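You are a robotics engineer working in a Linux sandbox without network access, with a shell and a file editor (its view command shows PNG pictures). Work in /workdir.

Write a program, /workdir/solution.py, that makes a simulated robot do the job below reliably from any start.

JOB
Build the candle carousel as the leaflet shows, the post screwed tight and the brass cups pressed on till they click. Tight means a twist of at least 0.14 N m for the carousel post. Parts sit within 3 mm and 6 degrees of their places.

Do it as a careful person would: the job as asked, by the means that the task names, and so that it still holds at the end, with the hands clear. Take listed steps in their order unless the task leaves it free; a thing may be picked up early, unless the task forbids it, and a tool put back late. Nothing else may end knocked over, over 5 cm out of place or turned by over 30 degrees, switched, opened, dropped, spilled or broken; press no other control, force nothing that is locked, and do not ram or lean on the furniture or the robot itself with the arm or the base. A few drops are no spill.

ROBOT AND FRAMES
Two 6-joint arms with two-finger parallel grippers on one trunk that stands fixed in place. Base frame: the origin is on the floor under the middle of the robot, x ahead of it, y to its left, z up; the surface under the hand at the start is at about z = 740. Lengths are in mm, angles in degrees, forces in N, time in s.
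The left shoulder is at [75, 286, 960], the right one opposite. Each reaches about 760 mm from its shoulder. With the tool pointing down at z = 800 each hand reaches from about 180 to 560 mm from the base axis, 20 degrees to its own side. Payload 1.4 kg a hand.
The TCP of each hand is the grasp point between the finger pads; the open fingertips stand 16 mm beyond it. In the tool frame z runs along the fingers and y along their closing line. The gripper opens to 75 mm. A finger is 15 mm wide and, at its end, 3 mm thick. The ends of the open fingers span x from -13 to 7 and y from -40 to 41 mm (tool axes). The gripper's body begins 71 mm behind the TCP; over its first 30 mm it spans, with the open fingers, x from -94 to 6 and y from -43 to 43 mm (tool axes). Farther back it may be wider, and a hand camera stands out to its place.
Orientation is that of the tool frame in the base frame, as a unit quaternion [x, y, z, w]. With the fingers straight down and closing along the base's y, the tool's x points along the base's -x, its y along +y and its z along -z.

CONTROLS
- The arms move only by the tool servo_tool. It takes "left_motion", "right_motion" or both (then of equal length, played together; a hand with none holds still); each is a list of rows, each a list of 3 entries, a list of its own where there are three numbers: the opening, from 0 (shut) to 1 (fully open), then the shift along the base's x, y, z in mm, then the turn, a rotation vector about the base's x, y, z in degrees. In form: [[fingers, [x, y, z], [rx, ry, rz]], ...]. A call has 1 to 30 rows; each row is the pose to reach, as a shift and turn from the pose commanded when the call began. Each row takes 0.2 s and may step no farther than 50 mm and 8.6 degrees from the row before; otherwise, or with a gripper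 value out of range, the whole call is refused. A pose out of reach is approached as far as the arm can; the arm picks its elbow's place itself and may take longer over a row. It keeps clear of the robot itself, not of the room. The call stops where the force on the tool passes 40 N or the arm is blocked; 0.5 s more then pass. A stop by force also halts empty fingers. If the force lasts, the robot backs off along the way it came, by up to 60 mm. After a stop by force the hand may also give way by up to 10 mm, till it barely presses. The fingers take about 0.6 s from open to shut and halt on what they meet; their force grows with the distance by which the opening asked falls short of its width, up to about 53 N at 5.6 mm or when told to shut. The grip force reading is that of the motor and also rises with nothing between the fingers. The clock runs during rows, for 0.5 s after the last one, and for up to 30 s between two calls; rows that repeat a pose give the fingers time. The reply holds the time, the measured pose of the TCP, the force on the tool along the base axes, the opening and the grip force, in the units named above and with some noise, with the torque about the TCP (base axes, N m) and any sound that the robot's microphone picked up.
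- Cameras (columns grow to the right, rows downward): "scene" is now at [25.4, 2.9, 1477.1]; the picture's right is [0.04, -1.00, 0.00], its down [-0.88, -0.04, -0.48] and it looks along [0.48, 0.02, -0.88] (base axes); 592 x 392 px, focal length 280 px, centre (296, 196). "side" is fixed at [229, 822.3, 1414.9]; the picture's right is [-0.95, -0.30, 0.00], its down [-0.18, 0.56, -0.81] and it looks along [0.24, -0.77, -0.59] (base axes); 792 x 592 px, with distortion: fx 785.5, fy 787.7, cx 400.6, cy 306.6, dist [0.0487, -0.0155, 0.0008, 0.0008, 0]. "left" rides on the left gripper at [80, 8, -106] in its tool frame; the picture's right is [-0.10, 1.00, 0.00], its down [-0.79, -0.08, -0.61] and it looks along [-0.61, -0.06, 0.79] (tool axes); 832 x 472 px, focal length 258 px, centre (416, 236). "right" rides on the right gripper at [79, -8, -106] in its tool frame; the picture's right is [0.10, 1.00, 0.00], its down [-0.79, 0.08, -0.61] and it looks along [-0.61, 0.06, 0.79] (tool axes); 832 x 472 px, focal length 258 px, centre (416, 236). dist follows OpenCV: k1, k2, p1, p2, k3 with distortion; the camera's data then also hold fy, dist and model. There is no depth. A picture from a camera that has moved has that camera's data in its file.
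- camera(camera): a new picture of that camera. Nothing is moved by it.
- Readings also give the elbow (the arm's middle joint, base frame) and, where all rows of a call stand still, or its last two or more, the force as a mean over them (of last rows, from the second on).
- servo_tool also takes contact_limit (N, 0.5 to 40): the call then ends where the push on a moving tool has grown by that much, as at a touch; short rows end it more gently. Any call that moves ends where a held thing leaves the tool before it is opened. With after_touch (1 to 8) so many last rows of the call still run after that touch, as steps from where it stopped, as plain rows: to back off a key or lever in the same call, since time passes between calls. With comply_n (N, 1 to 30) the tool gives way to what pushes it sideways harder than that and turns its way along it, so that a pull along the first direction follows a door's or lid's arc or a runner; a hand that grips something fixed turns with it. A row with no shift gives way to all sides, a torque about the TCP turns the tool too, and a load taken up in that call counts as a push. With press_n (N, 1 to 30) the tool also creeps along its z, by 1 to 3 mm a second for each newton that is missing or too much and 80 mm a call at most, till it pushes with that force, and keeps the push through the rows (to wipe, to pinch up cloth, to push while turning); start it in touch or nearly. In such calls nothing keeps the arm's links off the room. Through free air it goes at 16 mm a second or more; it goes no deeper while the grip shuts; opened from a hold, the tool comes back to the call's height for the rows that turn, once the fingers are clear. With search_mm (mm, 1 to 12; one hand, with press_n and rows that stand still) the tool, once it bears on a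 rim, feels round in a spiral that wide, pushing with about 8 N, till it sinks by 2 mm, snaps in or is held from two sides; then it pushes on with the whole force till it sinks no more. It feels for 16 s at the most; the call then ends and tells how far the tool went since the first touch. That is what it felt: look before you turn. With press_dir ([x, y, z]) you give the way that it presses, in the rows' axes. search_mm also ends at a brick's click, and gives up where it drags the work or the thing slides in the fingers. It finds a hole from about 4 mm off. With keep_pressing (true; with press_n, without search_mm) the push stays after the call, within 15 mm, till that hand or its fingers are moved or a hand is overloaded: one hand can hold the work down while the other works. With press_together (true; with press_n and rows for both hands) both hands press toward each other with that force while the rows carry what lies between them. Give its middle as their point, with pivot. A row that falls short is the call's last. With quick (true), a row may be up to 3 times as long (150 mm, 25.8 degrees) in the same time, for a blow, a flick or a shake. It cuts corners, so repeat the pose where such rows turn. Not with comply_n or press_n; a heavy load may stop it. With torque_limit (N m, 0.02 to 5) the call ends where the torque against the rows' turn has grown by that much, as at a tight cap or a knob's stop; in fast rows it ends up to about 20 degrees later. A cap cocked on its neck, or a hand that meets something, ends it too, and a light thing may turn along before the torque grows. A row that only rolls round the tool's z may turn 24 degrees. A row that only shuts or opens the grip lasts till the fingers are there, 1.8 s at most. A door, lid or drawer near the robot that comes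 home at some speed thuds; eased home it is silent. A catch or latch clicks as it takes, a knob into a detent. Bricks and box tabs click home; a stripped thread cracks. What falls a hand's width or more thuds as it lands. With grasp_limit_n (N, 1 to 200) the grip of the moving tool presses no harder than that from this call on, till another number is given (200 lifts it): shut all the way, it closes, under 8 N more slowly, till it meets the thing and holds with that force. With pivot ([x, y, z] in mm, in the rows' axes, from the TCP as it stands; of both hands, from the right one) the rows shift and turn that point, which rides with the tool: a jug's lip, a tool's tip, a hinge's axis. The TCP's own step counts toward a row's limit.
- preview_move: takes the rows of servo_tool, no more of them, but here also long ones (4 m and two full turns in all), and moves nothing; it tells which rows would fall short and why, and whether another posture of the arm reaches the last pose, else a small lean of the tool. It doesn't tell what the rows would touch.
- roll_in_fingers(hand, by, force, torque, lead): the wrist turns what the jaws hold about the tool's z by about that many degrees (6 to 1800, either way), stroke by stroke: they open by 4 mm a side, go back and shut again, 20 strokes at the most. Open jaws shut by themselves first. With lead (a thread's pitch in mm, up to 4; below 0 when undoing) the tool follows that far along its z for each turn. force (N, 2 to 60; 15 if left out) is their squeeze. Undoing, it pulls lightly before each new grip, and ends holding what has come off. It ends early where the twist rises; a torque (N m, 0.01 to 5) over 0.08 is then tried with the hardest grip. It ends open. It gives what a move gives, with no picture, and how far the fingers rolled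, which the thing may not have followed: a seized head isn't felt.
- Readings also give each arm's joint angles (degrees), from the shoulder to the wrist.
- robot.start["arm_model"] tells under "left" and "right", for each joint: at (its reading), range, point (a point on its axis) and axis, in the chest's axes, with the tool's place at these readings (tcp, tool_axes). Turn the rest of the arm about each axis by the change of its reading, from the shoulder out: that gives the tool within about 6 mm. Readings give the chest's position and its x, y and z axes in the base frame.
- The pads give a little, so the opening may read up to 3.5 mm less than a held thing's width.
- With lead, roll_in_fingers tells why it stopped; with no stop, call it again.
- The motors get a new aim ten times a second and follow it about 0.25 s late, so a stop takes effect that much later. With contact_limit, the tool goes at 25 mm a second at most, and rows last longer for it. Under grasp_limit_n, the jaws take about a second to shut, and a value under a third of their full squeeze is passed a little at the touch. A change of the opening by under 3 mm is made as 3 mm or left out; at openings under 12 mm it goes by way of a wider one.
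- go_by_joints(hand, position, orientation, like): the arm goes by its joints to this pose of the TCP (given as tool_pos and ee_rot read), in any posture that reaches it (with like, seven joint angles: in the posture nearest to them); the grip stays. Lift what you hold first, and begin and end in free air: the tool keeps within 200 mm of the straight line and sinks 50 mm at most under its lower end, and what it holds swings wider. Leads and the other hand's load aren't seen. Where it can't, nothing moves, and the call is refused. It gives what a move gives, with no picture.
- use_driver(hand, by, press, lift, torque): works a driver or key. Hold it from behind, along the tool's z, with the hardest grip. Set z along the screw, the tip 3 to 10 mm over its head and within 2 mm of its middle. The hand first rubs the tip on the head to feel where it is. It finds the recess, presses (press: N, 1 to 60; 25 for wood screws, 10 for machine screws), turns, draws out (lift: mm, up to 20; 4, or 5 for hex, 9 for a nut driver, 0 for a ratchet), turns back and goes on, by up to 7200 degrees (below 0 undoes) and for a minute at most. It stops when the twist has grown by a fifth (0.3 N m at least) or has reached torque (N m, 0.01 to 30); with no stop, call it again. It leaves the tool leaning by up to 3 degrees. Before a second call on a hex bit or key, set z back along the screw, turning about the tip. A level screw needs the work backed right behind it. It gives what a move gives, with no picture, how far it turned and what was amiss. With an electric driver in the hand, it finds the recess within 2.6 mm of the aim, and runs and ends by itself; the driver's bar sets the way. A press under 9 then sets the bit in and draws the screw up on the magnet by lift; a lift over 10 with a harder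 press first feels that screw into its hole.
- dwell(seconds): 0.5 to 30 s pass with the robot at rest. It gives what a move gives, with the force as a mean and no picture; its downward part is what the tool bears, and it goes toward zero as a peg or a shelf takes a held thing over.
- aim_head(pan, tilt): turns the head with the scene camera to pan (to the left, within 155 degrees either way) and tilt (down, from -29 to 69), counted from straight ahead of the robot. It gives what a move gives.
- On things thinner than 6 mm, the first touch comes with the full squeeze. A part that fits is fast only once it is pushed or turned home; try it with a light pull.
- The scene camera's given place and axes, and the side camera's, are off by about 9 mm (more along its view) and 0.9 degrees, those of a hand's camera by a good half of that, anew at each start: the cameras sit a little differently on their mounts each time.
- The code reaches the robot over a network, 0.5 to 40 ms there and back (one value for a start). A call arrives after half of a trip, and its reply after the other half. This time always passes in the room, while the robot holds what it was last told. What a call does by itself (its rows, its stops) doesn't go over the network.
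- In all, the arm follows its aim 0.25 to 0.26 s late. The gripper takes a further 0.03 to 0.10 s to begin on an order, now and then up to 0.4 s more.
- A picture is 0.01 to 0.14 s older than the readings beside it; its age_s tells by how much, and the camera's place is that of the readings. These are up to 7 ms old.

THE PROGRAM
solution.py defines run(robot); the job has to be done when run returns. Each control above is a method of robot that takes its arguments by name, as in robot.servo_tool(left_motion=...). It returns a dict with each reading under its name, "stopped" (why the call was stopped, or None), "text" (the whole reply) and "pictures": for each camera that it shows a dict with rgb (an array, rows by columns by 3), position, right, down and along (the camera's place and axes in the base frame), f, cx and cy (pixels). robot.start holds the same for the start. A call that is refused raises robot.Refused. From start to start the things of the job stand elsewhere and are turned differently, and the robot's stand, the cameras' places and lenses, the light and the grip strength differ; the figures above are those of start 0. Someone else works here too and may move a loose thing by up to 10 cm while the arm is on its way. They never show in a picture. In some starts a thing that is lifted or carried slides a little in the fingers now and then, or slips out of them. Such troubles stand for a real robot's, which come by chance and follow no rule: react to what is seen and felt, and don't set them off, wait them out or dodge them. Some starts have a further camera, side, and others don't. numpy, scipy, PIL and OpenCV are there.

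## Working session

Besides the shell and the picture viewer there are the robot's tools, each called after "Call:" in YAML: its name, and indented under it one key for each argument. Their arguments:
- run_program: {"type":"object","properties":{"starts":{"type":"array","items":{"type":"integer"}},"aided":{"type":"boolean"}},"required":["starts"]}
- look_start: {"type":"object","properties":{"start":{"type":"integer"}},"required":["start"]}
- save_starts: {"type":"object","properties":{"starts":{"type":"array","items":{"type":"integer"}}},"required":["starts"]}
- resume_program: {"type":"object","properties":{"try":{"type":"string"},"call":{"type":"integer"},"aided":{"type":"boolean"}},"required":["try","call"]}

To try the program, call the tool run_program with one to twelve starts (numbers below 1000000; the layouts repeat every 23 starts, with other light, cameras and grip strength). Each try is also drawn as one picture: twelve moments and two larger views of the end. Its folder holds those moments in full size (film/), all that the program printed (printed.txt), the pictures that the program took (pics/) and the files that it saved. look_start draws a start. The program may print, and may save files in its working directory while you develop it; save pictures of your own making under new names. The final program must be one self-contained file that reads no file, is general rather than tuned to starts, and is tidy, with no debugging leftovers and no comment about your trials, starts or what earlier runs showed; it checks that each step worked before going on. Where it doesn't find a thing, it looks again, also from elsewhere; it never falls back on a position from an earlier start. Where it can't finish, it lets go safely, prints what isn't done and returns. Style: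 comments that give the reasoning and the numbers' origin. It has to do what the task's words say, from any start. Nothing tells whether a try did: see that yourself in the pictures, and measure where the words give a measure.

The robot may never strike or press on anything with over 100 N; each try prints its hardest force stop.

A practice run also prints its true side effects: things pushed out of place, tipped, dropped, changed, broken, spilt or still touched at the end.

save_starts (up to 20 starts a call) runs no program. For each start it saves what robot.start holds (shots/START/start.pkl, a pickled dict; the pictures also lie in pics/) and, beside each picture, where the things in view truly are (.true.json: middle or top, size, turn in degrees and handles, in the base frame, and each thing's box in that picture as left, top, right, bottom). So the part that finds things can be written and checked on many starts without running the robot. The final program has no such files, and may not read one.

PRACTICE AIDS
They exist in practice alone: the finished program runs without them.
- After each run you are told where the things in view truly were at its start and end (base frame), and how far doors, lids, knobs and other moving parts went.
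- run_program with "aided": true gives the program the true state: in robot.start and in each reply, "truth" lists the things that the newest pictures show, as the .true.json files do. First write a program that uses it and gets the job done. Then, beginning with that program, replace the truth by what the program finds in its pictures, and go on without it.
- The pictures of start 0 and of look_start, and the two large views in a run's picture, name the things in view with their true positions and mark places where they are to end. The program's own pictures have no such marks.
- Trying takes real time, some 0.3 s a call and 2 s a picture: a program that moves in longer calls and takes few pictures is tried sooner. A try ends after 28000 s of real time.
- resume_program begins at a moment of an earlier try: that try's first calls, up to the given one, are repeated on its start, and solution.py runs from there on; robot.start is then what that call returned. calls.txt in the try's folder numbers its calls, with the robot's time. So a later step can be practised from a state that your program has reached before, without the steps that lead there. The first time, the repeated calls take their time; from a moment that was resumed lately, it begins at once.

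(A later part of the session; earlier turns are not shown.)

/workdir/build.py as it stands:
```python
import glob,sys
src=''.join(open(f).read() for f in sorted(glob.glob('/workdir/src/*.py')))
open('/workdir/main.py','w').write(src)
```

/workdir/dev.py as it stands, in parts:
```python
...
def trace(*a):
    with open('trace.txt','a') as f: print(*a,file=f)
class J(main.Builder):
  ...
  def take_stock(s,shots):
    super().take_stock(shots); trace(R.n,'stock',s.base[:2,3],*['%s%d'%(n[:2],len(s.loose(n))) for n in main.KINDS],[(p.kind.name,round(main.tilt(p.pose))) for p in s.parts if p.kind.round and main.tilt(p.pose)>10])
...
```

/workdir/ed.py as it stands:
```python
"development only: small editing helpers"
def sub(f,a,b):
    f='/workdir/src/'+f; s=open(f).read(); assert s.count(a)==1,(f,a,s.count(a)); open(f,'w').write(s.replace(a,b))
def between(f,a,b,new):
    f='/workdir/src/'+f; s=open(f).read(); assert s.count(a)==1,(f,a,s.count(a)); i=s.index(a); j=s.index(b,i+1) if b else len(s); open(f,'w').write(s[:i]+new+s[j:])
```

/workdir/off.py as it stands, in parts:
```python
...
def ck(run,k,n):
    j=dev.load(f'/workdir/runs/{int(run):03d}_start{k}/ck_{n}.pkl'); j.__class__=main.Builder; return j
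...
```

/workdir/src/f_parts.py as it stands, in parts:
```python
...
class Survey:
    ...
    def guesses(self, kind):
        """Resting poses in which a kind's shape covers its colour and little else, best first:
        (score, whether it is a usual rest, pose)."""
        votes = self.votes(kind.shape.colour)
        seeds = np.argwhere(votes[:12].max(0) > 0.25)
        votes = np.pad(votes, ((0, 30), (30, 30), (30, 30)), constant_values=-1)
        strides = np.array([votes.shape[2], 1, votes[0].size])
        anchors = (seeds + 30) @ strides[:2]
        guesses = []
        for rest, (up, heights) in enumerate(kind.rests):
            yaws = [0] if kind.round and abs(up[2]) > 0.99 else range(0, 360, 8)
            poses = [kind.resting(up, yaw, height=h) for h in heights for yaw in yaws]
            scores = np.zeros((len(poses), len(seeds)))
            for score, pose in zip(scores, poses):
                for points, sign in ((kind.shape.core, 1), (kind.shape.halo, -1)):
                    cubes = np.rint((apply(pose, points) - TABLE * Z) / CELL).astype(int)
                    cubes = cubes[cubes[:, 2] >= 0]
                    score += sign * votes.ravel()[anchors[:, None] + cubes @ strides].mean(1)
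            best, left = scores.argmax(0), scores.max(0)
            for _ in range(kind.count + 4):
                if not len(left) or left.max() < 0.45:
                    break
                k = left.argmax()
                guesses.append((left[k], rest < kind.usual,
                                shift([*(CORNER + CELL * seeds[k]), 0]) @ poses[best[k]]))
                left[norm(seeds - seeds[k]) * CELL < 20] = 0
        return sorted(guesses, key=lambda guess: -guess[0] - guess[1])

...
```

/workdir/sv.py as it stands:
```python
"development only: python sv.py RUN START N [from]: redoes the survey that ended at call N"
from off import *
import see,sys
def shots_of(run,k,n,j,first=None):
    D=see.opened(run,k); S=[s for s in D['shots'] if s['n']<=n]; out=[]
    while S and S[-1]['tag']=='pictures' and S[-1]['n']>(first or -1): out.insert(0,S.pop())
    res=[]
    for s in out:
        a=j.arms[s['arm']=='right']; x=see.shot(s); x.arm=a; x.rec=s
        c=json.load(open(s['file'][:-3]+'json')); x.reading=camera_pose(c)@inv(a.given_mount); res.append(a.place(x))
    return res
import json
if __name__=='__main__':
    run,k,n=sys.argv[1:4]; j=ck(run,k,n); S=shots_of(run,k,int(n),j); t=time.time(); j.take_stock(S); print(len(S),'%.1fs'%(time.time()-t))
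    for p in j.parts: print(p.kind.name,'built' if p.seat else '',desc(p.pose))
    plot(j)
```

View /workdir/v/a.png

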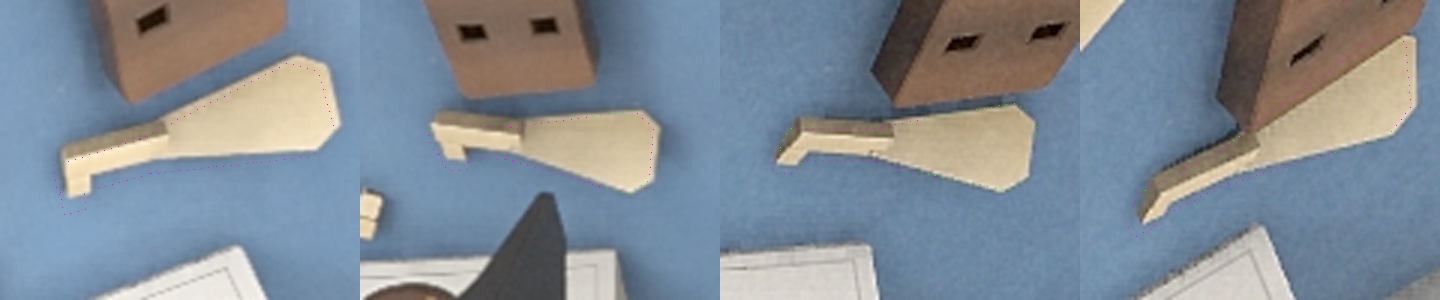

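```bash
cd /workdir; export OMP_NUM_THREADS=1 OPENBLAS_NUM_THREADS=1; python - <<'E'
from ed import *
sub('f_parts.py','''        for rest, (up, heights) in enumerate(kind.rests):
            yaws = [0] if kind.round and abs(up[2]) > 0.99 else range(0, 360, 8)
            poses =''','''        # End for end a lying part covers much the same cubes, so both ways get their guesses.
        for (rest, (up, heights)), half in itertools.product(enumerate(kind.rests), (0, 180)):
            yaws = [0] if kind.round and abs(up[2]) > 0.99 else range(half, half + 180, 8)
            if half not in yaws:
                continue
            poses =''')
E
python build.py; python sv.py 25 0 50 | grep -v 'tree\|candle\|cup'
```

```text
24 22.2s
post  (496,-144,740) yaw -3 up [ 0. -0.  1.]
hub  (419,335,738) yaw 1 up [ 0. -0.  1.]
vane  (645,133,743) yaw -127 up [ 0.2 -1.   0.2]
vane  (243,33,744) yaw 62 up [ 0.1 -1.   0.2]
vane  (443,197,752) yaw -61 up [-0.2 -0.5  0.8]
vane  (331,243,744) yaw 169 up [ 0.1 -1.   0.1]
vane  (555,342,747) yaw 63 up [ 0.1 -1.   0.2]
vane  (602,192,746) yaw 80 up [ 0.1 -1.   0.2]
```

Call:
run_program:
  starts: [1,3,7,8,9,10]

```text
start 1: the program ran to its end; ended at 4912 s after 2148 calls; force stops 0; side effects: none; picture: runs/033_start1/film.png
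truly, at the start (base frame, mm): carousel base middle [450.0, -5.0, 757.0], turned -90.0 degrees; red taper candle middle [540.0, -201.0, 785.0], turned -89.0 degrees; wax fir tree middle [286.0, -150.0, 768.0], turned 39.0 degrees; red taper candle middle [541.0, -246.0, 785.0], turned -89.0 degrees; wax fir tree middle [409.0, -147.0, 768.0], turned 135.0 degrees; red taper candle middle [542.0, -291.0, 785.0], turned -89.0 degrees; wax fir tree middle [404.0, -200.0, 768.0], turned -164.0 degrees; red taper candle middle [542.0, -336.0, 785.0], turned -89.0 degrees; wax fir tree middle [364.0, -296.0, 768.0], turned 32.0 degrees; rotor hub middle [282.0, 90.0, 755.0], turned -90.0 degrees; rotor vane middle [592.0, 93.0, 750.0], turned 82.0 degrees; rotor vane middle [274.0, 194.0, 750.0], turned 113.0 degrees; rotor vane middle [588.0, 351.0, 750.0], turned -95.0 degrees; rotor vane middle [434.0, 178.0, 764.0], turned -90.0 degrees; rotor vane middle [490.0, 178.0, 764.0], turned -90.0 degrees; rotor vane middle [362.0, 268.0, 750.0], turned 75.0 degrees
truly, at the end (base frame, mm): carousel base middle [465.0, -7.0, 757.0], turned -106.0 degrees; red taper candle middle [443.0, -82.0, 811.0], turned -66.0 degrees; wax fir tree middle [417.0, -33.0, 783.0], turned 69.0 degrees; red taper candle middle [390.0, 15.0, 811.0], turned -48.0 degrees; wax fir tree middle [491.0, -55.0, 783.0], turned 83.0 degrees; red taper candle middle [540.0, -29.0, 811.0], turned -36.0 degrees; wax fir tree middle [513.0, 18.0, 783.0], turned 0.0 degrees; red taper candle middle [487.0, 68.0, 811.0], turned -25.0 degrees; wax fir tree middle [440.0, 41.0, 783.0], turned -178.0 degrees; rotor hub middle [465.0, -7.0, 903.0], turned -4.0 degrees; rotor vane middle [367.0, 147.0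, 751.0], turned 77.0 degrees; rotor vane middle [401.0, -2.0, 918.0], turned 176.0 degrees; rotor vane middle [501.0, 46.0, 918.0], turned 56.0 degrees; rotor vane middle [529.0, -12.0, 918.0], turned -4.0 degrees; rotor vane middle [493.0, -65.0, 918.0], turned -64.0 degrees; rotor vane middle [429.0, -60.0, 918.0], turned -124.0 degrees
Trouble: no clear way for the left arm
Trouble: no clear way for the left arm
Trouble: no clear way for the left arm
Trouble: no clear way for the left arm
Trouble: no clear way for the left arm
Trouble: no clear way for the left arm
Trouble: no clear way for the left arm
Trouble: no clear way for the left arm
Trouble: a hub is not where it was
Trouble: the post is not where it was
Trouble: the fingers closed to 0.0 mm on a vane
Trouble: the fingers closed to 11.3 mm on a vane
Trouble: the fingers closed to 0.0 mm on a vane
Trouble: the fingers closed to 1.7 mm on a vane
Trouble: the fingers closed to 0.0 mm on a vane
Trouble: a vane is not where it was
Trouble: the hub is not where it was
Trouble: the hub is not where it was
Trouble: the hub is not where it was
Trouble: the hub is not where it was
Trouble: the hub is not where it was
Trouble: the hub is not where it was
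Trouble: the fingers closed to 0.0 mm on a vane
Trouble: the hub is not where it was
Trouble: the hub is not where it was
Trouble: the hub is not where it was
Trouble: the hub is not where it was
Trouble: no clear way for the left arm
Trouble: no hand can bring a vane to its seat
Trouble: no hand can bring a vane to its seat
Trouble: no hand can bring a vane to its seat
Trouble: no hand can bring a vane to its seat
Trouble: no hand can bring a vane to its seat
Trouble: no hand can bring a vane to its seat
Trouble: no hand can bring a vane to its seat
Trouble: no hand can bring a vane to its seat
Trouble: no hand can bring a vane to its seat
Trouble: no hand can bring a vane to its seat
Trouble: no hand can bring a vane to its seat
built [1, 4, 4, 4, 1, 5]

start 3: the program ran to its end; ended at 3871 s after 2159 calls; force stops 0; side effects: none; picture: runs/033_start3/film.png
truly, at the start (base frame, mm): carousel base middle [384.0, -41.0, 757.0], turned -90.0 degrees; red taper candle middle [467.0, -265.0, 785.0], turned -88.0 degrees; wax fir tree middle [224.0, -106.0, 768.0], turned -147.0 degrees; red taper candle middle [469.0, -310.0, 785.0], turned -88.0 degrees; wax fir tree middle [536.0, -315.0, 768.0], turned -125.0 degrees; red taper candle middle [471.0, -355.0, 785.0], turned -88.0 degrees; wax fir tree middle [328.0, -180.0, 768.0], turned 99.0 degrees; red taper candle middle [472.0, -400.0, 785.0], turned -88.0 degrees; wax fir tree middle [368.0, -295.0, 768.0], turned 103.0 degrees; rotor hub middle [298.0, 212.0, 755.0], turned -80.0 degrees; rotor vane middle [424.0, 291.0, 750.0], turned -41.0 degrees; rotor vane middle [203.0, -41.0, 750.0], turned 158.0 degrees; rotor vane middle [546.0, 97.0, 750.0], turned 80.0 degrees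; rotor vane middle [384.0, 128.0, 764.0], turned -90.0 degrees; rotor vane middle [440.0, 128.0, 764.0], turned -90.0 degrees; rotor vane middle [562.0, 265.0, 750.0], turned -157.0 degrees
truly, at the end (base frame, mm): carousel base middle [386.0, -40.0, 757.0], turned -90.0 degrees; red taper candle middle [464.0, -40.0, 811.0], turned -57.0 degrees; wax fir tree middle [348.0, -78.0, 783.0], turned -159.0 degrees; red taper candle middle [385.0, -118.0, 811.0], turned -60.0 degrees; wax fir tree middle [424.0, -2.0, 783.0], turned -112.0 degrees; red taper candle middle [308.0, -40.0, 811.0], turned -38.0 degrees; wax fir tree middle [423.0, -78.0, 783.0], turned 74.0 degrees; red taper candle middle [386.0, 38.0, 811.0], turned -27.0 degrees; wax fir tree middle [347.0, -2.0, 783.0], turned 176.0 degrees; rotor hub middle [386.0, -40.0, 903.0], turned -149.0 degrees; rotor vane middle [441.0, -7.0, 918.0], turned 31.0 degrees; rotor vane middle [442.0, -71.0, 918.0], turned -29.0 degrees; rotor vane middle [385.0, 24.0, 918.0], turned 91.0 degrees; rotor vane middle [332.0, -74.0, 918.0], turned -149.0 degrees; rotor vane middle [388.0, -104.0, 918.0], turned -89.0 degrees; rotor vane middle [302.0, -339.0, 747.0], turned -4.0 degrees
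Trouble: a candle does not go into its seat
Trouble: no clear way for the right arm
Trouble: no clear way for the right arm
Trouble: a vane does not go into its seat
Trouble: the hub is not where it was
Trouble: a vane does not go into its seat
Trouble: a vane does not go into its seat
a tree has left its seat
Trouble: no loose tree is in sight
Trouble: no loose tree is in sight
Trouble: no loose tree is in sight
Trouble: no loose tree is in sight
Trouble: no hand can bring a tree to its seat
Trouble: no loose tree is in sight
Trouble: no loose tree is in sight
Trouble: no hand can bring a tree to its seat
Trouble: no loose tree is in sight
built [1, 3, 4, 4, 1, 5]

start 7: the program ran to its end; ended at 3603 s after 1890 calls; force stops 0; side effects: none; picture: runs/033_start7/film.png
truly, at the start (base frame, mm): carousel base middle [459.0, 27.0, 757.0], turned -93.0 degrees; red taper candle middle [470.0, -135.0, 785.0], turned -84.0 degrees; wax fir tree middle [322.0, -144.0, 768.0], turned -157.0 degrees; red taper candle middle [475.0, -180.0, 785.0], turned -84.0 degrees; wax fir tree middle [678.0, -344.0, 768.0], turned -157.0 degrees; red taper candle middle [480.0, -224.0, 785.0], turned -84.0 degrees; wax fir tree middle [552.0, -203.0, 768.0], turned 114.0 degrees; red taper candle middle [484.0, -269.0, 785.0], turned -84.0 degrees; wax fir tree middle [307.0, -262.0, 768.0], turned -58.0 degrees; rotor hub middle [303.0, 139.0, 755.0], turned 9.0 degrees; rotor vane middle [463.0, 303.0, 750.0], turned 8.0 degrees; rotor vane middle [304.0, 240.0, 750.0], turned -51.0 degrees; rotor vane middle [646.0, 304.0, 750.0], turned -14.0 degrees; rotor vane middle [295.0, -37.0, 750.0], turned -138.0 degrees; rotor vane middle [516.0,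 163.0, 750.0], turned 160.0 degrees; rotor vane middle [615.0, 369.0, 750.0], turned 3.0 degrees
truly, at the end (base frame, mm): carousel base middle [343.0, -7.0, 757.0], turned 54.0 degrees; red taper candle middle [297.0, -70.0, 811.0], turned -46.0 degrees; wax fir tree middle [396.0, 1.0, 783.0], turned 64.0 degrees; red taper candle middle [389.0, 56.0, 811.0], turned 34.0 degrees; wax fir tree middle [285.0, -7.0, 783.0], turned 82.0 degrees; red taper candle middle [406.0, -53.0, 811.0], turned -55.0 degrees; wax fir tree middle [345.0, -53.0, 783.0], turned -17.0 degrees; red taper candle middle [280.0, 39.0, 811.0], turned 44.0 degrees; wax fir tree middle [329.0, 54.0, 783.0], turned 3.0 degrees; rotor hub middle [343.0, -7.0, 903.0], turned -133.0 degrees; rotor vane middle [405.0, -22.0, 918.0], turned -13.0 degrees; rotor vane middle [325.0, 54.0, 918.0], turned 107.0 degrees; rotor vane middle [299.0, -54.0, 918.0], turned -133.0 degrees; rotor vane middle [229.0, 26.0, 750.0], turned -122.0 degrees; rotor vane middle [281.0, 8.0, 918.0], turned 167.0 degrees; rotor vane middle [387.0, 39.0, 918.0], turned 47.0 degrees
Trouble: a candle is not where it was
Trouble: a candle does not go into its seat
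Trouble: a candle is not where it was
Trouble: a hub is not where it was
Trouble: a hub is not where it was
Trouble: no hand can bring a vane to its seat
Trouble: no hand can bring a vane to its seat
Trouble: the base is not in sight
Trouble: no hand can bring a vane to its seat
Trouble: no hand can bring a vane to its seat
Trouble: no hand can bring a vane to its seat
a tree has left its seat
Trouble: no loose tree is in sight
Trouble: the base is not in sight
Trouble: no loose tree is in sight
Trouble: no loose tree is in sight
Trouble: the base is not in sight
Trouble: no loose tree is in sight
built [1, 3, 4, 4, 1, 5]

start 8: the program ran to its end; ended at 3861 s after 1748 calls; force stops 0; side effects: none; picture: runs/033_start8/film.png
truly, at the start (base frame, mm): carousel base middle [452.0, -99.0, 757.0], turned -90.0 degrees; red taper candle middle [539.0, -302.0, 785.0], turned -94.0 degrees; wax fir tree middle [600.0, -439.0, 768.0], turned 17.0 degrees; red taper candle middle [536.0, -347.0, 785.0], turned -94.0 degrees; wax fir tree middle [262.0, -216.0, 768.0], turned 49.0 degrees; red taper candle middle [533.0, -392.0, 785.0], turned -94.0 degrees; wax fir tree middle [283.0, -287.0, 768.0], turned 80.0 degrees; red taper candle middle [530.0, -437.0, 785.0], turned -94.0 degrees; wax fir tree middle [319.0, -190.0, 768.0], turned 99.0 degrees; rotor hub middle [393.0, 56.0, 755.0], turned 83.0 degrees; rotor vane middle [269.0, 66.0, 750.0], turned 162.0 degrees; rotor vane middle [486.0, 210.0, 764.0], turned 86.0 degrees; rotor vane middle [640.0, 138.0, 750.0], turned -112.0 degrees; rotor vane middle [323.0, 199.0, 750.0], turned 172.0 degrees; rotor vane middle [478.0, 93.0, 764.0], turned -94.0 degrees; rotor vane middle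 [534.0, 89.0, 764.0], turned -94.0 degrees
truly, at the end (base frame, mm): carousel base middle [453.0, -117.0, 757.0], turned -87.0 degrees; red taper candle middle [448.0, -40.0, 811.0], turned -63.0 degrees; wax fir tree middle [417.0, -158.0, 783.0], turned -52.0 degrees; red taper candle middle [458.0, -195.0, 811.0], turned -74.0 degrees; wax fir tree middle [494.0, -153.0, 783.0], turned -6.0 degrees; red taper candle middle [376.0, -122.0, 811.0], turned -44.0 degrees; wax fir tree middle [413.0, -82.0, 783.0], turned 146.0 degrees; red taper candle middle [531.0, -113.0, 811.0], turned -51.0 degrees; wax fir tree middle [489.0, -77.0, 783.0], turned 93.0 degrees; rotor hub middle [454.0, -117.0, 903.0], turned -86.0 degrees; rotor vane middle [457.0, -181.0, 918.0], turned -86.0 degrees; rotor vane middle [507.0, -82.0, 918.0], turned 33.0 degrees; rotor vane middle [511.0, -146.0, 918.0], turned -26.0 degrees; rotor vane middle [400.0, -153.0, 918.0], turned -147.0 degrees; rotor vane middle [450.0, -53.0, 918.0], turned 94.0 degrees; rotor vane middle [396.0, -89.0, 918.0], turned 154.0 degrees
Trouble: the hub is not where it was
Trouble: the hub is not where it was
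Trouble: the hub is not where it was
Trouble: the hub is not where it was
Trouble: the hub is not where it was
Trouble: the hub is not where it was
Trouble: the hub is not where it was
Trouble: the hub is not where it was
Trouble: the hub is not where it was
Trouble: the hub is not where it was
Trouble: the hub is not where it was
a cup has left its seat
a candle has left its seat
Trouble: no hand can bring a cup to its seat
Trouble: no hand can bring a cup to its seat
Trouble: no hand can bring a cup to its seat
Trouble: no hand can bring a cup to its seat
Trouble: no hand can bring a cup to its seat
Trouble: no hand can bring a cup to its seat
Trouble: no hand can bring a cup to its seat
a tree has left its seat
Trouble: no loose tree is in sight
Trouble: no hand can bring a tree to its seat
Trouble: no loose tree is in sight
Trouble: no loose tree is in sight
Trouble: no hand can bring a tree to its seat
built [1, 3, 3, 3, 1, 6]

start 9: the program did not end by itself; ended at 82 s after 50 calls; force stops 0; side effects: none; picture: runs/033_start9/film.png
truly, at the start (base frame, mm): carousel base middle [435.0, -3.0, 757.0], turned -89.0 degrees; red taper candle middle [469.0, -164.0, 785.0], turned -86.0 degrees; wax fir tree middle [311.0, -331.0, 768.0], turned 72.0 degrees; red taper candle middle [472.0, -209.0, 785.0], turned -86.0 degrees; wax fir tree middle [275.0, -111.0, 768.0], turned -59.0 degrees; red taper candle middle [476.0, -254.0, 785.0], turned -86.0 degrees; wax fir tree middle [369.0, -203.0, 768.0], turned -91.0 degrees; red taper candle middle [479.0, -299.0, 785.0], turned -86.0 degrees; wax fir tree middle [573.0, -258.0, 768.0], turned -88.0 degrees; rotor hub middle [434.0, 159.0, 755.0], turned -85.0 degrees; rotor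 vane middle [442.0, 362.0, 750.0], turned -17.0 degrees; rotor vane middle [278.0, 86.0, 750.0], turned -96.0 degrees; rotor vane middle [606.0, 42.0, 750.0], turned 91.0 degrees; rotor vane middle [267.0, 309.0, 750.0], turned 108.0 degrees; rotor vane middle [299.0, 216.0, 750.0], turned 4.0 degrees; rotor vane middle [641.0, 271.0, 750.0], turned -95.0 degrees
truly, at the end (base frame, mm): carousel base middle [435.0, -3.0, 757.0], turned -89.0 degrees; red taper candle middle [469.0, -164.0, 785.0], turned -86.0 degrees; wax fir tree middle [311.0, -331.0, 768.0], turned 72.0 degrees; red taper candle middle [472.0, -209.0, 785.0], turned -86.0 degrees; wax fir tree middle [275.0, -111.0, 768.0], turned -59.0 degrees; red taper candle middle [476.0, -254.0, 785.0], turned -86.0 degrees; wax fir tree middle [369.0, -203.0, 768.0], turned -91.0 degrees; red taper candle middle [479.0, -299.0, 785.0], turned -86.0 degrees; wax fir tree middle [573.0, -258.0, 768.0], turned -88.0 degrees; rotor hub middle [434.0, 159.0, 755.0], turned -85.0 degrees; rotor vane middle [442.0, 362.0, 750.0], turned -17.0 degrees; rotor vane middle [278.0, 86.0, 750.0], turned -96.0 degrees; rotor vane middle [606.0, 42.0, 750.0], turned 91.0 degrees; rotor vane middle [267.0, 309.0, 750.0], turned 108.0 degrees; rotor vane middle [299.0, 216.0, 750.0], turned 4.0 degrees; rotor vane middle [641.0, 271.0, 750.0], turned -95.0 degrees

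start 10: the program did not end by itself; ended at 82 s after 50 calls; force stops 0; side effects: none; picture: runs/033_start10/film.png
truly, at the start (base frame, mm): carousel base middle [450.0, 95.0, 757.0], turned -90.0 degrees; red taper candle middle [587.0, -118.0, 785.0], turned -95.0 degrees; wax fir tree middle [303.0, -164.0, 768.0], turned 60.0 degrees; red taper candle middle [583.0, -163.0, 785.0], turned -95.0 degrees; wax fir tree middle [274.0, 185.0, 768.0], turned 54.0 degrees; red taper candle middle [579.0, -207.0, 785.0], turned -95.0 degrees; wax fir tree middle [593.0, -50.0, 768.0], turned -60.0 degrees; red taper candle middle [575.0, -252.0, 785.0], turned -95.0 degrees; wax fir tree middle [398.0, -238.0, 768.0], turned 153.0 degrees; rotor hub middle [289.0, 298.0, 755.0], turned -179.0 degrees; rotor vane middle [355.0, 425.0, 750.0], turned 131.0 degrees; rotor vane middle [619.0, 175.0, 750.0], turned -99.0 degrees; rotor vane middle [664.0, 410.0, 750.0], turned 149.0 degrees; rotor vane middle [299.0, 39.0, 750.0], turned -70.0 degrees; rotor vane middle [452.0, 286.0, 747.0], turned -13.0 degrees; rotor vane middle [546.0, 278.0, 764.0], turned -90.0 degrees
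truly, at the end (base frame, mm): carousel base middle [450.0, 95.0, 757.0], turned -90.0 degrees; red taper candle middle [587.0, -118.0, 785.0], turned -95.0 degrees; wax fir tree middle [303.0, -164.0, 768.0], turned 60.0 degrees; red taper candle middle [583.0, -163.0, 785.0], turned -95.0 degrees; wax fir tree middle [274.0, 185.0, 768.0], turned 54.0 degrees; red taper candle middle [579.0, -207.0, 785.0], turned -95.0 degrees; wax fir tree middle [593.0, -50.0, 768.0], turned -60.0 degrees; red taper candle middle [575.0, -252.0, 785.0], turned -95.0 degrees; wax fir tree middle [398.0, -238.0, 768.0], turned 153.0 degrees; rotor hub middle [289.0, 298.0, 755.0], turned -179.0 degrees; rotor vane middle [355.0, 425.0, 750.0], turned 131.0 degrees; rotor vane middle [619.0, 175.0, 750.0], turned -99.0 degrees; rotor vane middle [664.0, 410.0, 750.0], turned 149.0 degrees; rotor vane middle [299.0, 39.0, 750.0], turned -70.0 degrees; rotor vane middle [452.0, 286.0, 747.0], turned -13.0 degrees; rotor vane middle [546.0, 278.0, 764.0], turned -90.0 degrees
```

```bash
cd /workdir; tail -n 5 runs/033_start9/printed.txt runs/033_start10/printed.txt; ls runs/033_start9; dmesg 2>/dev/null | tail -3; free -m; for k in 8; do sed -E "s/ -?[0-9.]+,-?[0-9.]+,(-?[0-9.]+)'?/ \1/g" runs/033_start$k/trace.txt | cut -c1-170 | head -62; done
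```

```text
==> runs/033_start9/printed.txt <==

==> runs/033_start10/printed.txt <==
calls.txt
film
film.png
pics
printed.txt
solution.py
               total        used        free      shared  buff/cache   available
Mem:            3984         290        3773          13          87        3693
Swap:              0           0           0
50 stock [ 452.9 -100.2] po1 tr4 cu4 ca4 hu1 va6 []
50 post r 5 =3.3 1s w18.5 42.8 16.3 [ 7.6 7.3 6.9 6.4 6.1 5.1 4.0 2.7 -0.4 -0.7 ] chk [-0.2 -0.1  0.2] 0.96
78 screw [ 2.5 -1.1  0.7]
152 tree r 4 =2.5 2s w27.7 42.8 14.6 [ 7.4 7.5 7.3 7.9 8.1 8.7 8.5 7.4 7.8 6.0 5.7 5.5 ] 5.8 20.8 15.6 [ 6.2 6.2 5.7 5.6 3.3 0.9 0.7 ] chk [0.8 0.1 0. ] 0.90
193 tree r 3 =2.6 1s w27.7 42.0 15.6 [ 6.1 5.3 3.8 3.7 1.3 1.3 ] chk [ 0.3 -0.1  0. ] 0.89
217 tree r 3 =2.6 1s w28.1 42.5 17.7 [ 4.3 1.3 1.6 ] chk [ 1.  -0.6 -0.8] 0.93
236 tree r 6 >5.0 2s w27.7
253 tree r 3 =2.6 0s w27.7 42.4 17.0 [ 4.5 1.5 1.4 ] chk [-0.   0.1  0.6] 0.93
272 cup r 4 =2.1 2s w22.8 42.8 15.1 [ 4.6 2.4 2.9 ] P3 15 chk [1.6 0.3 0.4] 0.86
294 cup r 4 =2.2 2s w23.8 41.5 14.8 [ 4.3 1.9 1.7 ] P4 18 chk [ 1.  -0.1  1. ] 0.95
319 cup r 4 =2.3 1s w23.8 41.3 13.5 [ 6.1 5.7 2.5 2.5 ] P3 14 chk [ 1.  -1.1 -0.2] 0.84
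342 cup r 6 =4.7 2s w23.1 42.5 13.2 [ 4.7 3.7 3.6 4.2 4.4 4.5 4.7 4.0 4.0 3.7 3.6 3.6 ] P5 22 chk [-0.2 -0.5  0.7] 0.91
376 candle r 4 =2.1 2s w12.9 49.0 21.8 [ 12.1 10.4 9.1 8.3 5.2 2.3 2.2 ] chk [-0.6 -0.3  0.5] 0.90
400 candle r 5 =2.1 2s w12.9 46.7 21.6 [ 11.7 10.4 8.6 9.6 8.1 4.1 0.3 -0.5 ] chk [ 1.3  0.4 -0.9] 0.87
427 candle r 5 =2.1 1s w12.9 46.4 24.4 [ 9.5 9.6 9.6 11.0 11.3 9.5 3.9 4.2 0.4 0.2 ] chk [-0.8 -0.2  0.5] 0.92
455 candle r 5 =2.1 0s w12.9 46.2 21.5 [ 11.4 11.7 11.7 11.6 11.2 9.4 8.2 8.2 5.6 2.2 1.7 ] chk [-0.2 -0.2 -0.1] 0.87
483 hub r 5 =2.1 0s w55.1 37.4 14.1 [ 13.9 14.8 14.9 14.8 15.0 16.3 15.0 14.3 14.5 14.5 13.7 13.4 ] 13.8 29.1 21.8 [ 7.7 1.9 1.4 ] chk [-4.4  0.5 -1. ] 0.99
523 vane r 14 >7.1 17s w11.2
541 vane r 3 =3.5 9s w9.2 40.6 18.9 [ 11.0 11.1 7.9 8.3 4.3 4.4 2.0 1.9 ] chk [ 0.6 -2.8  2.1] 0.99
568 vane l 22 >7.7 18s w11.2
584 vane r 3 =3.8 9s w8.9 31.9 17.8 [ 15.0 15.9 15.6 15.3 16.4 16.0 16.2 15.9 16.1 15.9 16.1 16.0 16.1 16.0 16.2 16.0 16.3 16.0 ] 17.9 33.8 20.6 [ 7.7 8.3 3.6 3.7 3.5 3.6
682 turn 40 True got 43
690 vane l 3 >6.3 18s w9.2
710 vane r 4 =3.8 7s w9.2 43.7 TROUBLE the hub is not where it was
758 stock [ 454.5 -118.7] po0 tr0 cu0 ca0 hu0 va4 []
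758 vane r 4 =6.7 25s 45.0 TROUBLE the hub is not where it was
794 stock [ 454.9 -118.8] po0 tr0 cu0 ca0 hu0 va4 []
794 vane r 4 >8.6 28s
802 vane l 8 >6.4 17s w9.2
818 vane r 4 =3.9 13s w9.2 47.3 TROUBLE the hub is not where it was
865 stock [ 454.5 -119. ] po0 tr0 cu0 ca0 hu0 va4 []
865 vane r 4 =6.6 24s 45.1 TROUBLE the hub is not where it was
901 stock [ 454.4 -118.5] po0 tr0 cu0 ca0 hu0 va4 []
901 vane r 4 >8.7 18s
909 vane l 3 >6.4 13s w9.2
927 vane r 4 =3.8 7s w9.2 42.7 TROUBLE the hub is not where it was
973 stock [ 455.3 -118.6] po0 tr0 cu0 ca0 hu0 va4 []
973 vane r 4 =6.7 25s 46.2 TROUBLE the hub is not where it was
1009 stock [ 455.  -119.1] po0 tr0 cu0 ca0 hu0 va4 []
1009 vane r 4 >8.7 15s
1017 vane r 5 =6.5 16s w8.9 TROUBLE the hub is not where it was
1060 stock [ 454.9 -118.5] po0 tr0 cu0 ca0 hu0 va4 []
1060 vane r 5 =9.2 23s TROUBLE the hub is not where it was
1094 stock [ 454.5 -119. ] po0 tr0 cu0 ca0 hu0 va4 []
1094 vane r 5 =12.2 17s 45.3 18.9 [ 10.4 9.7 6.1 5.1 1.8 1.2 ] chk [0.4 0.1 3.3] 0.92
1109 turn 50 True got 52
1117 vane r 5 =6.5 10s w8.9 TROUBLE the hub is not where it was
1159 stock [ 454.7 -118.6] po0 tr0 cu0 ca0 hu0 va3 []
1159 vane r 5 =9.1 18s TROUBLE the hub is not where it was
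1193 stock [ 455.1 -118.6] po0 tr0 cu0 ca0 hu0 va3 []
1193 vane r 5 >10.9 18s
1201 vane r 5 =6.9 10s w9.2 45.1 TROUBLE the hub is not where it was
1244 stock [ 454.8 -118.8] po0 tr0 cu0 ca0 hu0 va3 []
1244 vane r 5 >8.6 17s
1252 vane r 1 =6.1 10s w9.6 40.5 18.7 [ 10.0 10.1 7.2 7.5 3.4 3.1 -0.7 -0.1 ] chk [-0.1  4.9  0.8] 0.86
1277 vane r 3 =3.3 2s w9.2 43.9 22.7 [ 6.8 7.0 0.3 -0.4 ] chk [1.1 2.7 2.8] 0.95
1300 turn 150 True got 115
1309 vane l 141 >11.9 7s w2.0
1326 vane r 15 >6.3 8s w11.2
1344 vane r 3 =3.6 1s w9.2 38.5 16.9 [ 13.3 13.1 11.8 11.8 11.6 10.7 9.2 9.3 5.2 5.4 1.3 1.7 ] chk [1.1 3.1 3.1] 0.99
1406 stock [ 455. -119.] po0 tr0 cu1 ca0 hu0 va0 [('cup', 96)]
1406 TROUBLE no hand can bring a cup to its seat
```

```bash
cd /workdir; export OMP_NUM_THREADS=1 OPENBLAS_NUM_THREADS=1; /usr/bin/env time -v true 2>/dev/null; python - <<'E'
from sv import *
import resource
j=ck(25,0,50); S=shots_of(25,0,50,j); print(resource.getrusage(0).ru_maxrss/1024); j.take_stock(S); print('peak MB',resource.getrusage(0).ru_maxrss/1024)
E
cat > tr.sh <<'E'
# development only: tr.sh RUN START [from] [lines] : compact trace
sed -E "s/ -?[0-9.]+,-?[0-9.]+,(-?[0-9]+)\.[0-9]'?/ \1/g; s/ chk \[[^]]*\]//; s/ po0| tr0| cu0| ca0| hu0//g" runs/$(printf %03d $1)_start$2/trace.txt | awk -v a=${3:-0} '$1>=a' | cut -c1-${5:-150} | head -${4:-100}
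E
python see.py 33 8 | awk '$1>715 && $1<726' | cut -c1-260; python see.py 33 8 $(python see.py 33 8 | awk '$1>715 && $1<730 {print $1}' | tail -2) h=170 z=1.7 c=2
```

```text
170.75390625
peak MB 938.56640625
716 r take VANE 0.93/86 [ 0.2 -0.6 -0.4  0.7  0.  -0.6]
725 r observe VANE 0.97/37 [-0.1 -0.  -0.8 -0.  -0.6  0.1] BASE 0.93/198 [ 1.8  0.7 -1.3 -0.4 -0.5 -0.5] BASE 0.94/195 [ 2.1  0.6 -1.5 -0.4 -0.6 -0.5] HUB 0.65/512 [ 0.5 -0.8 -2.8 -3.  -0.5  0.8] HUB 0.50/520 [ 0.6 -0.6 -2.8 -2.5 -0.4  2.4]
```

View /workdir/v/a.png

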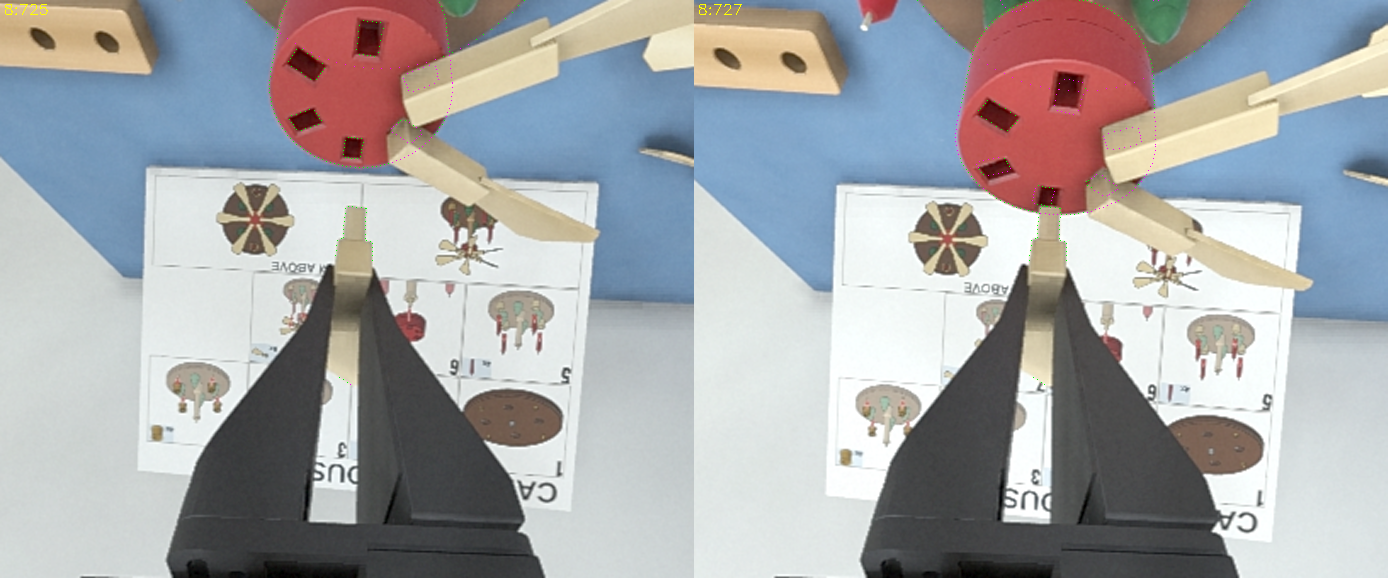

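```bash
cd /workdir && ls && wc -l src/*.py && cat src/a_frames.py src/b_shapes.py
```

```text
__pycache__
build.py
col.py
cs.py
dev.py
dz.py
dz2.py
dz3.py
ed.py
exp1.py
exp2.py
exp3.py
exp4.py
exp5.py
f3.py
f4.py
f5.py
f6.py
f7.py
fing.py
fit0.py
fit1.py
fit2.py
fm.py
fr.py
geo.py
geo1.py
geo2.py
geo3.py
geo4.py
geo5.py
geo6.py
hy.py
hy2.py
jl.py
k1.py
k2.py
kin0.py
lg.py
lg2.py
main.py
mon.txt
o1.txt
o2.txt
o5.py
off.py
pf.py
pics
rec.py
resume.txt
rp.py
runs
see.py
shots
solution.py
src
start0
stub.py
sv.py
t.py
t2.py
t3.py
tg.py
tr.sh
trk.py
truth.py
v
vp.py
vw.py
   103 src/a_frames.py
   144 src/b_shapes.py
   255 src/c_vision.py
   246 src/d_arm.py
   109 src/e_calibrate.py
   153 src/f_parts.py
   155 src/g_world.py
   231 src/h_plan.py
   216 src/i_bench.py
   207 src/j_handle.py
   237 src/k_job.py
  2056 total
"""Builds the candle carousel in the leaflet's order: post, trees, cups, candles, hub, vanes.

The motors' readings miss the true hand by degrees, so everything rests on the hand cameras:
the arms are first calibrated on the carousel's base, every part is found by fitting its shape
to pictures, and each part is steered onto its seat with both of them in one picture.
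Lengths are in mm, angles in degrees, and a pose is a 4 x 4 matrix.
"""
import copy
import itertools
from functools import cached_property

import cv2
import numpy as np
from scipy import ndimage
from scipy.optimize import least_squares
from scipy.spatial import ConvexHull, cKDTree
from scipy.spatial.transform import Rotation


class Trouble(Exception):
    """One attempt at a step went wrong; the caller may look again and retry."""


# ---------------------------------------------------------------------------------------------
# Poses
# ---------------------------------------------------------------------------------------------

X, Y, Z = np.eye(3)
TABLE = 740.0


def norm(v):
    return np.linalg.norm(v, axis=-1)


def unit(v):
    return v / np.maximum(norm(v), 1e-9)[..., None]


def wrap(angle, period=360.0):
    return (angle + period / 2) % period - period / 2


def ramp(x, zero, one):
    return np.clip((x - zero) / (one - zero), 0, 1)


def shift(v):
    pose = np.eye(4)
    pose[:3, 3] = v
    return pose


def turn(rotvec, about=(0, 0, 0)):
    pose = np.eye(4)
    pose[:3, :3] = cv2.Rodrigues(np.radians(np.asarray(rotvec, float)))[0]
    pose[:3, 3] = about - pose[:3, :3] @ about
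    return pose


def twist(step, about):
    """A turn by step[3:] about a point, then a shift by step[:3]."""
    return shift(step[:3]) @ turn(step[3:], about)


def inv(pose):
    return np.linalg.inv(pose)


def apply(pose, points):
    return np.asarray(points, float) @ pose[:3, :3].T + pose[:3, 3]


def rotvec(pose):
    return Rotation.from_matrix(pose[..., :3, :3]).as_rotvec(degrees=True)


def gap(to, start, point=(0, 0, 0)):
    """The twist from one pose to another, about a point given in the body's own frame."""
    return np.r_[apply(to, point) - apply(start, point), rotvec(to @ inv(start))]


def heading(v):
    return np.degrees(np.arctan2(v[1], v[0]))


def angle_between(a, b):
    return np.degrees(np.arctan2(norm(np.cross(a, b)), np.dot(a, b)))


def tilt(pose):
    return angle_between(pose[:3, 2], Z)


def swing(a, b):
    """The shortest rotation vector that takes direction a to direction b."""
    return unit(np.cross(a, b)) * angle_between(a, b)


def tool_pose(position, yaw=0.0, pitch=0.0, roll=0.0):
    """Fingers down, the camera looking along yaw; pitch leans the fingertips that way."""
    return (shift(position) @ turn(yaw * Z) @ turn(roll * X) @ turn(-pitch * Y)
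            @ np.diag([-1.0, 1, -1, 1]))


# ---------------------------------------------------------------------------------------------
# Shapes. All sizes were measured in close pictures. A round part's origin is the middle of its
# underside, with z along its axis.
# ---------------------------------------------------------------------------------------------

def circle(radius, height, count=32, centre=(0, 0)):
    a = np.radians(np.arange(count) * 360 / count)
    return np.c_[centre[0] + radius * np.cos(a), centre[1] + radius * np.sin(a),
                 np.full(count, float(height))]


def lathe(*profile, count=32, centre=(0, 0)):
    """A convex turned piece, from (radius, height) pairs."""
    return np.vstack([circle(r, z, count, centre) for r, z in profile])


def box(xs, ys, zs):
    return np.array(list(itertools.product(xs, ys, zs)), float)


def polar(radius, angle):
    return radius * np.array([np.cos(np.radians(angle)), np.sin(np.radians(angle))])


class Shape:
    """A union of convex pieces in one colour, perhaps with dark holes that open upwards."""

    def __init__(self, colour, pieces, mouths=None):
        self.colour, self.pieces, self.mouths = colour, pieces, mouths
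        self.corners = np.vstack(pieces)
        self.middle = (self.corners.min(0) + self.corners.max(0)) / 2
        self.hidden_below = -np.inf

    def sunk(self, depth):
        """The same shape with its foot that deep in a hole, where no camera sees it."""
        shape = copy.copy(self)
        shape.hidden_below = self.corners[:, 2].min() + depth
        return shape

    @cached_property
    def planes(self):
        return [np.unique(ConvexHull(piece).equations.round(4), axis=0) for piece in self.pieces]

    def distance(self, points):
        """From each point to the shape (a little short near corners); negative inside."""
        return np.min([(points @ p[:, :3].T + p[:, 3]).max(1) for p in self.planes], axis=0)

    def scatter(self, nearest, farthest, count):
        """Evenly spread points whose distance from the shape lies in a range."""
        points = np.random.default_rng(0).uniform(self.corners.min(0) - farthest,
                                                  self.corners.max(0) + farthest, (40000, 3))
        distance = self.distance(points)
        points = points[(distance > nearest) & (distance < farthest)]
        chosen, apart = [], np.full(len(points), np.inf)
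        for _ in range(count):
            chosen.append(points[apart.argmax()])
            apart = np.minimum(apart, norm(points - chosen[-1]))
        return np.array(chosen)

    @cached_property
    def core(self):
        return self.scatter(-99, -0.8, 60)

    @cached_property
    def halo(self):
        return self.scatter(4, 8, 80)

    @cached_property
    def skin(self):
        """Points about 4 mm apart on the surface, for checking clearance."""
        area = sum(ConvexHull(piece).area for piece in self.pieces)
        return self.scatter(-1.5, 0.3, min(int(area / 16), 2500))


class Group:
    """Shapes that move as one body: the first in its own frame, the others at poses on it."""

    def __init__(self, shape, others):
        self.middle, self.first, self.others = shape.middle, shape, others


def round_mouths(radius, height, centres, count=24):
    return (np.vstack([circle(radius, height, count, c) for c in centres]),
            np.vstack([circle(1, 0, count) for _ in centres]))


def slot_mouths(x0, x1, y, height, poses):
    t, one = np.linspace(0.15, 0.85, 5), np.ones(5)
    points = np.vstack([np.c_[x0 + (x1 - x0) * t, s * y * one, height * one] for s in (-1, 1)]
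                       + [np.c_[x * one, y * (2 * t - 1), height * one] for x in (x0, x1)])
    outward = np.repeat([-Y, Y, -X, X], 5, axis=0)
    return (np.vstack([apply(pose, points) for pose in poses]),
            np.vstack([outward @ pose[:3, :3].T for pose in poses]))


def bevelled(xs, ys, zs, bevel=0.6):
    inner = [np.add(span, (bevel, -bevel)) for span in (xs, ys, zs)]
    return np.vstack([box(xs, *inner[1:]), box(inner[0], ys, inner[2]), box(*inner[:2], zs)])


def fingers(width):
    """Both fingers in the tool frame. A station is z, near x, far x and thickness."""
    stations = [(16, 6.5, -3.9, 2.8), (12, 5.6, -7.9, 3.4), (0, 6.8, -18.2, 5.4),
                (-12, 6.8, -25.4, 7.8), (-30, 6.8, -33.3, 15.4), (-55, 6.8, -52, 25.8)]
    pieces = []
    for side in (-1, 1):
        rings = [np.array([[near, 0, z], [far, 0, z], [near, t, z], [far, min(t, 3 + t / 5), z]])
                 * [1, side, 1] + side * width / 2 * Y for z, near, far, t in stations]
        pieces += [np.vstack(rings[a:b]) for a, b in ((0, 3), (2, 4), (3, 5), (4, 6))]
    return Shape("dark", pieces)


def gripper(width):
    """All of the hand that its own camera sees: fingers, their sliders and the body."""
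    slider = width / 2 + 28
    return Shape("dark", fingers(width).pieces + [box((-70, 8), (-slider, slider), (-72, -55)),
                                                  box((-94, 10), (-50, 50), (-125, -62))])


HOLES = [polar(54, 45 + 90 * k) for k in range(4)]
PINS = [polar(78, 90 * k) for k in range(4)]
BASE = Shape("brown", [lathe((98, 0), (100, 2.2), (100, 17), (97, 20), count=96)],
             round_mouths(8.4, 19, HOLES))
PIN = Shape("brass", [lathe((3.9, 0), (3.9, 4), (3.1, 6.1), count=16)])
POST = Shape("beech", [lathe((13, 0), (14, 1), (14, 31), (9, 39)), lathe((9, 39), (7.9, 113.5)),
                       lathe((7.9, 113.5), (10.9, 120.5), (10.9, 123.5))])
TREE = Shape("green", [lathe((7, 0), (8, 1), (8, 8.5)),
                       lathe((14.3, 8.5), (14.3, 15.7), (9.3, 25.7)),
                       lathe((11.7, 25.7), (11.7, 30.6), (5.9, 38.1)),
                       lathe((8.1, 38.1), (8.1, 39.6), (0.8, 54.2))])
CUP = Shape("brass", [lathe((11.7, 0), (12.4, 0.7), (12.4, 2.6), (10.8, 9)),
                      lathe((10.8, 9), (9.6, 20.7)), lathe((9.6, 20.7), (12.7, 23.4), (12.7, 24.4))])
CANDLE = Shape("red", [lathe((6.3, 0), (7, 0.7), (7, 59.5), (2.6, 69.5))])
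SLOTS = [turn(60 * k * Z) for k in range(6)]
HUB = Shape("red", [lathe((16, 0), (28, 5), (28, 30.3), (27.3, 31), count=64)],
            slot_mouths(14.8, 24.15, 3.15, 29.9, SLOTS))
# A vane's origin is where the tenon leaves the bar; x runs out to the blade, the tenon along -z.
VANE = Shape("birch", [
    bevelled((-5.5, 34.3), (-5, 5), (0, 12)),
    np.vstack([box((-4.5, 4.5), (-3, 3), (1, -12)), box((-3.5, 3.5), (-2, 2), (-13,))]),
    apply(shift(6 * Z) @ turn(30 * X), np.vstack([
        box((x,), (-half, half), (-1.2, 1.2)) for x, half in ((28, 7), (85.6, 19), (94.5, 12))]))])
```

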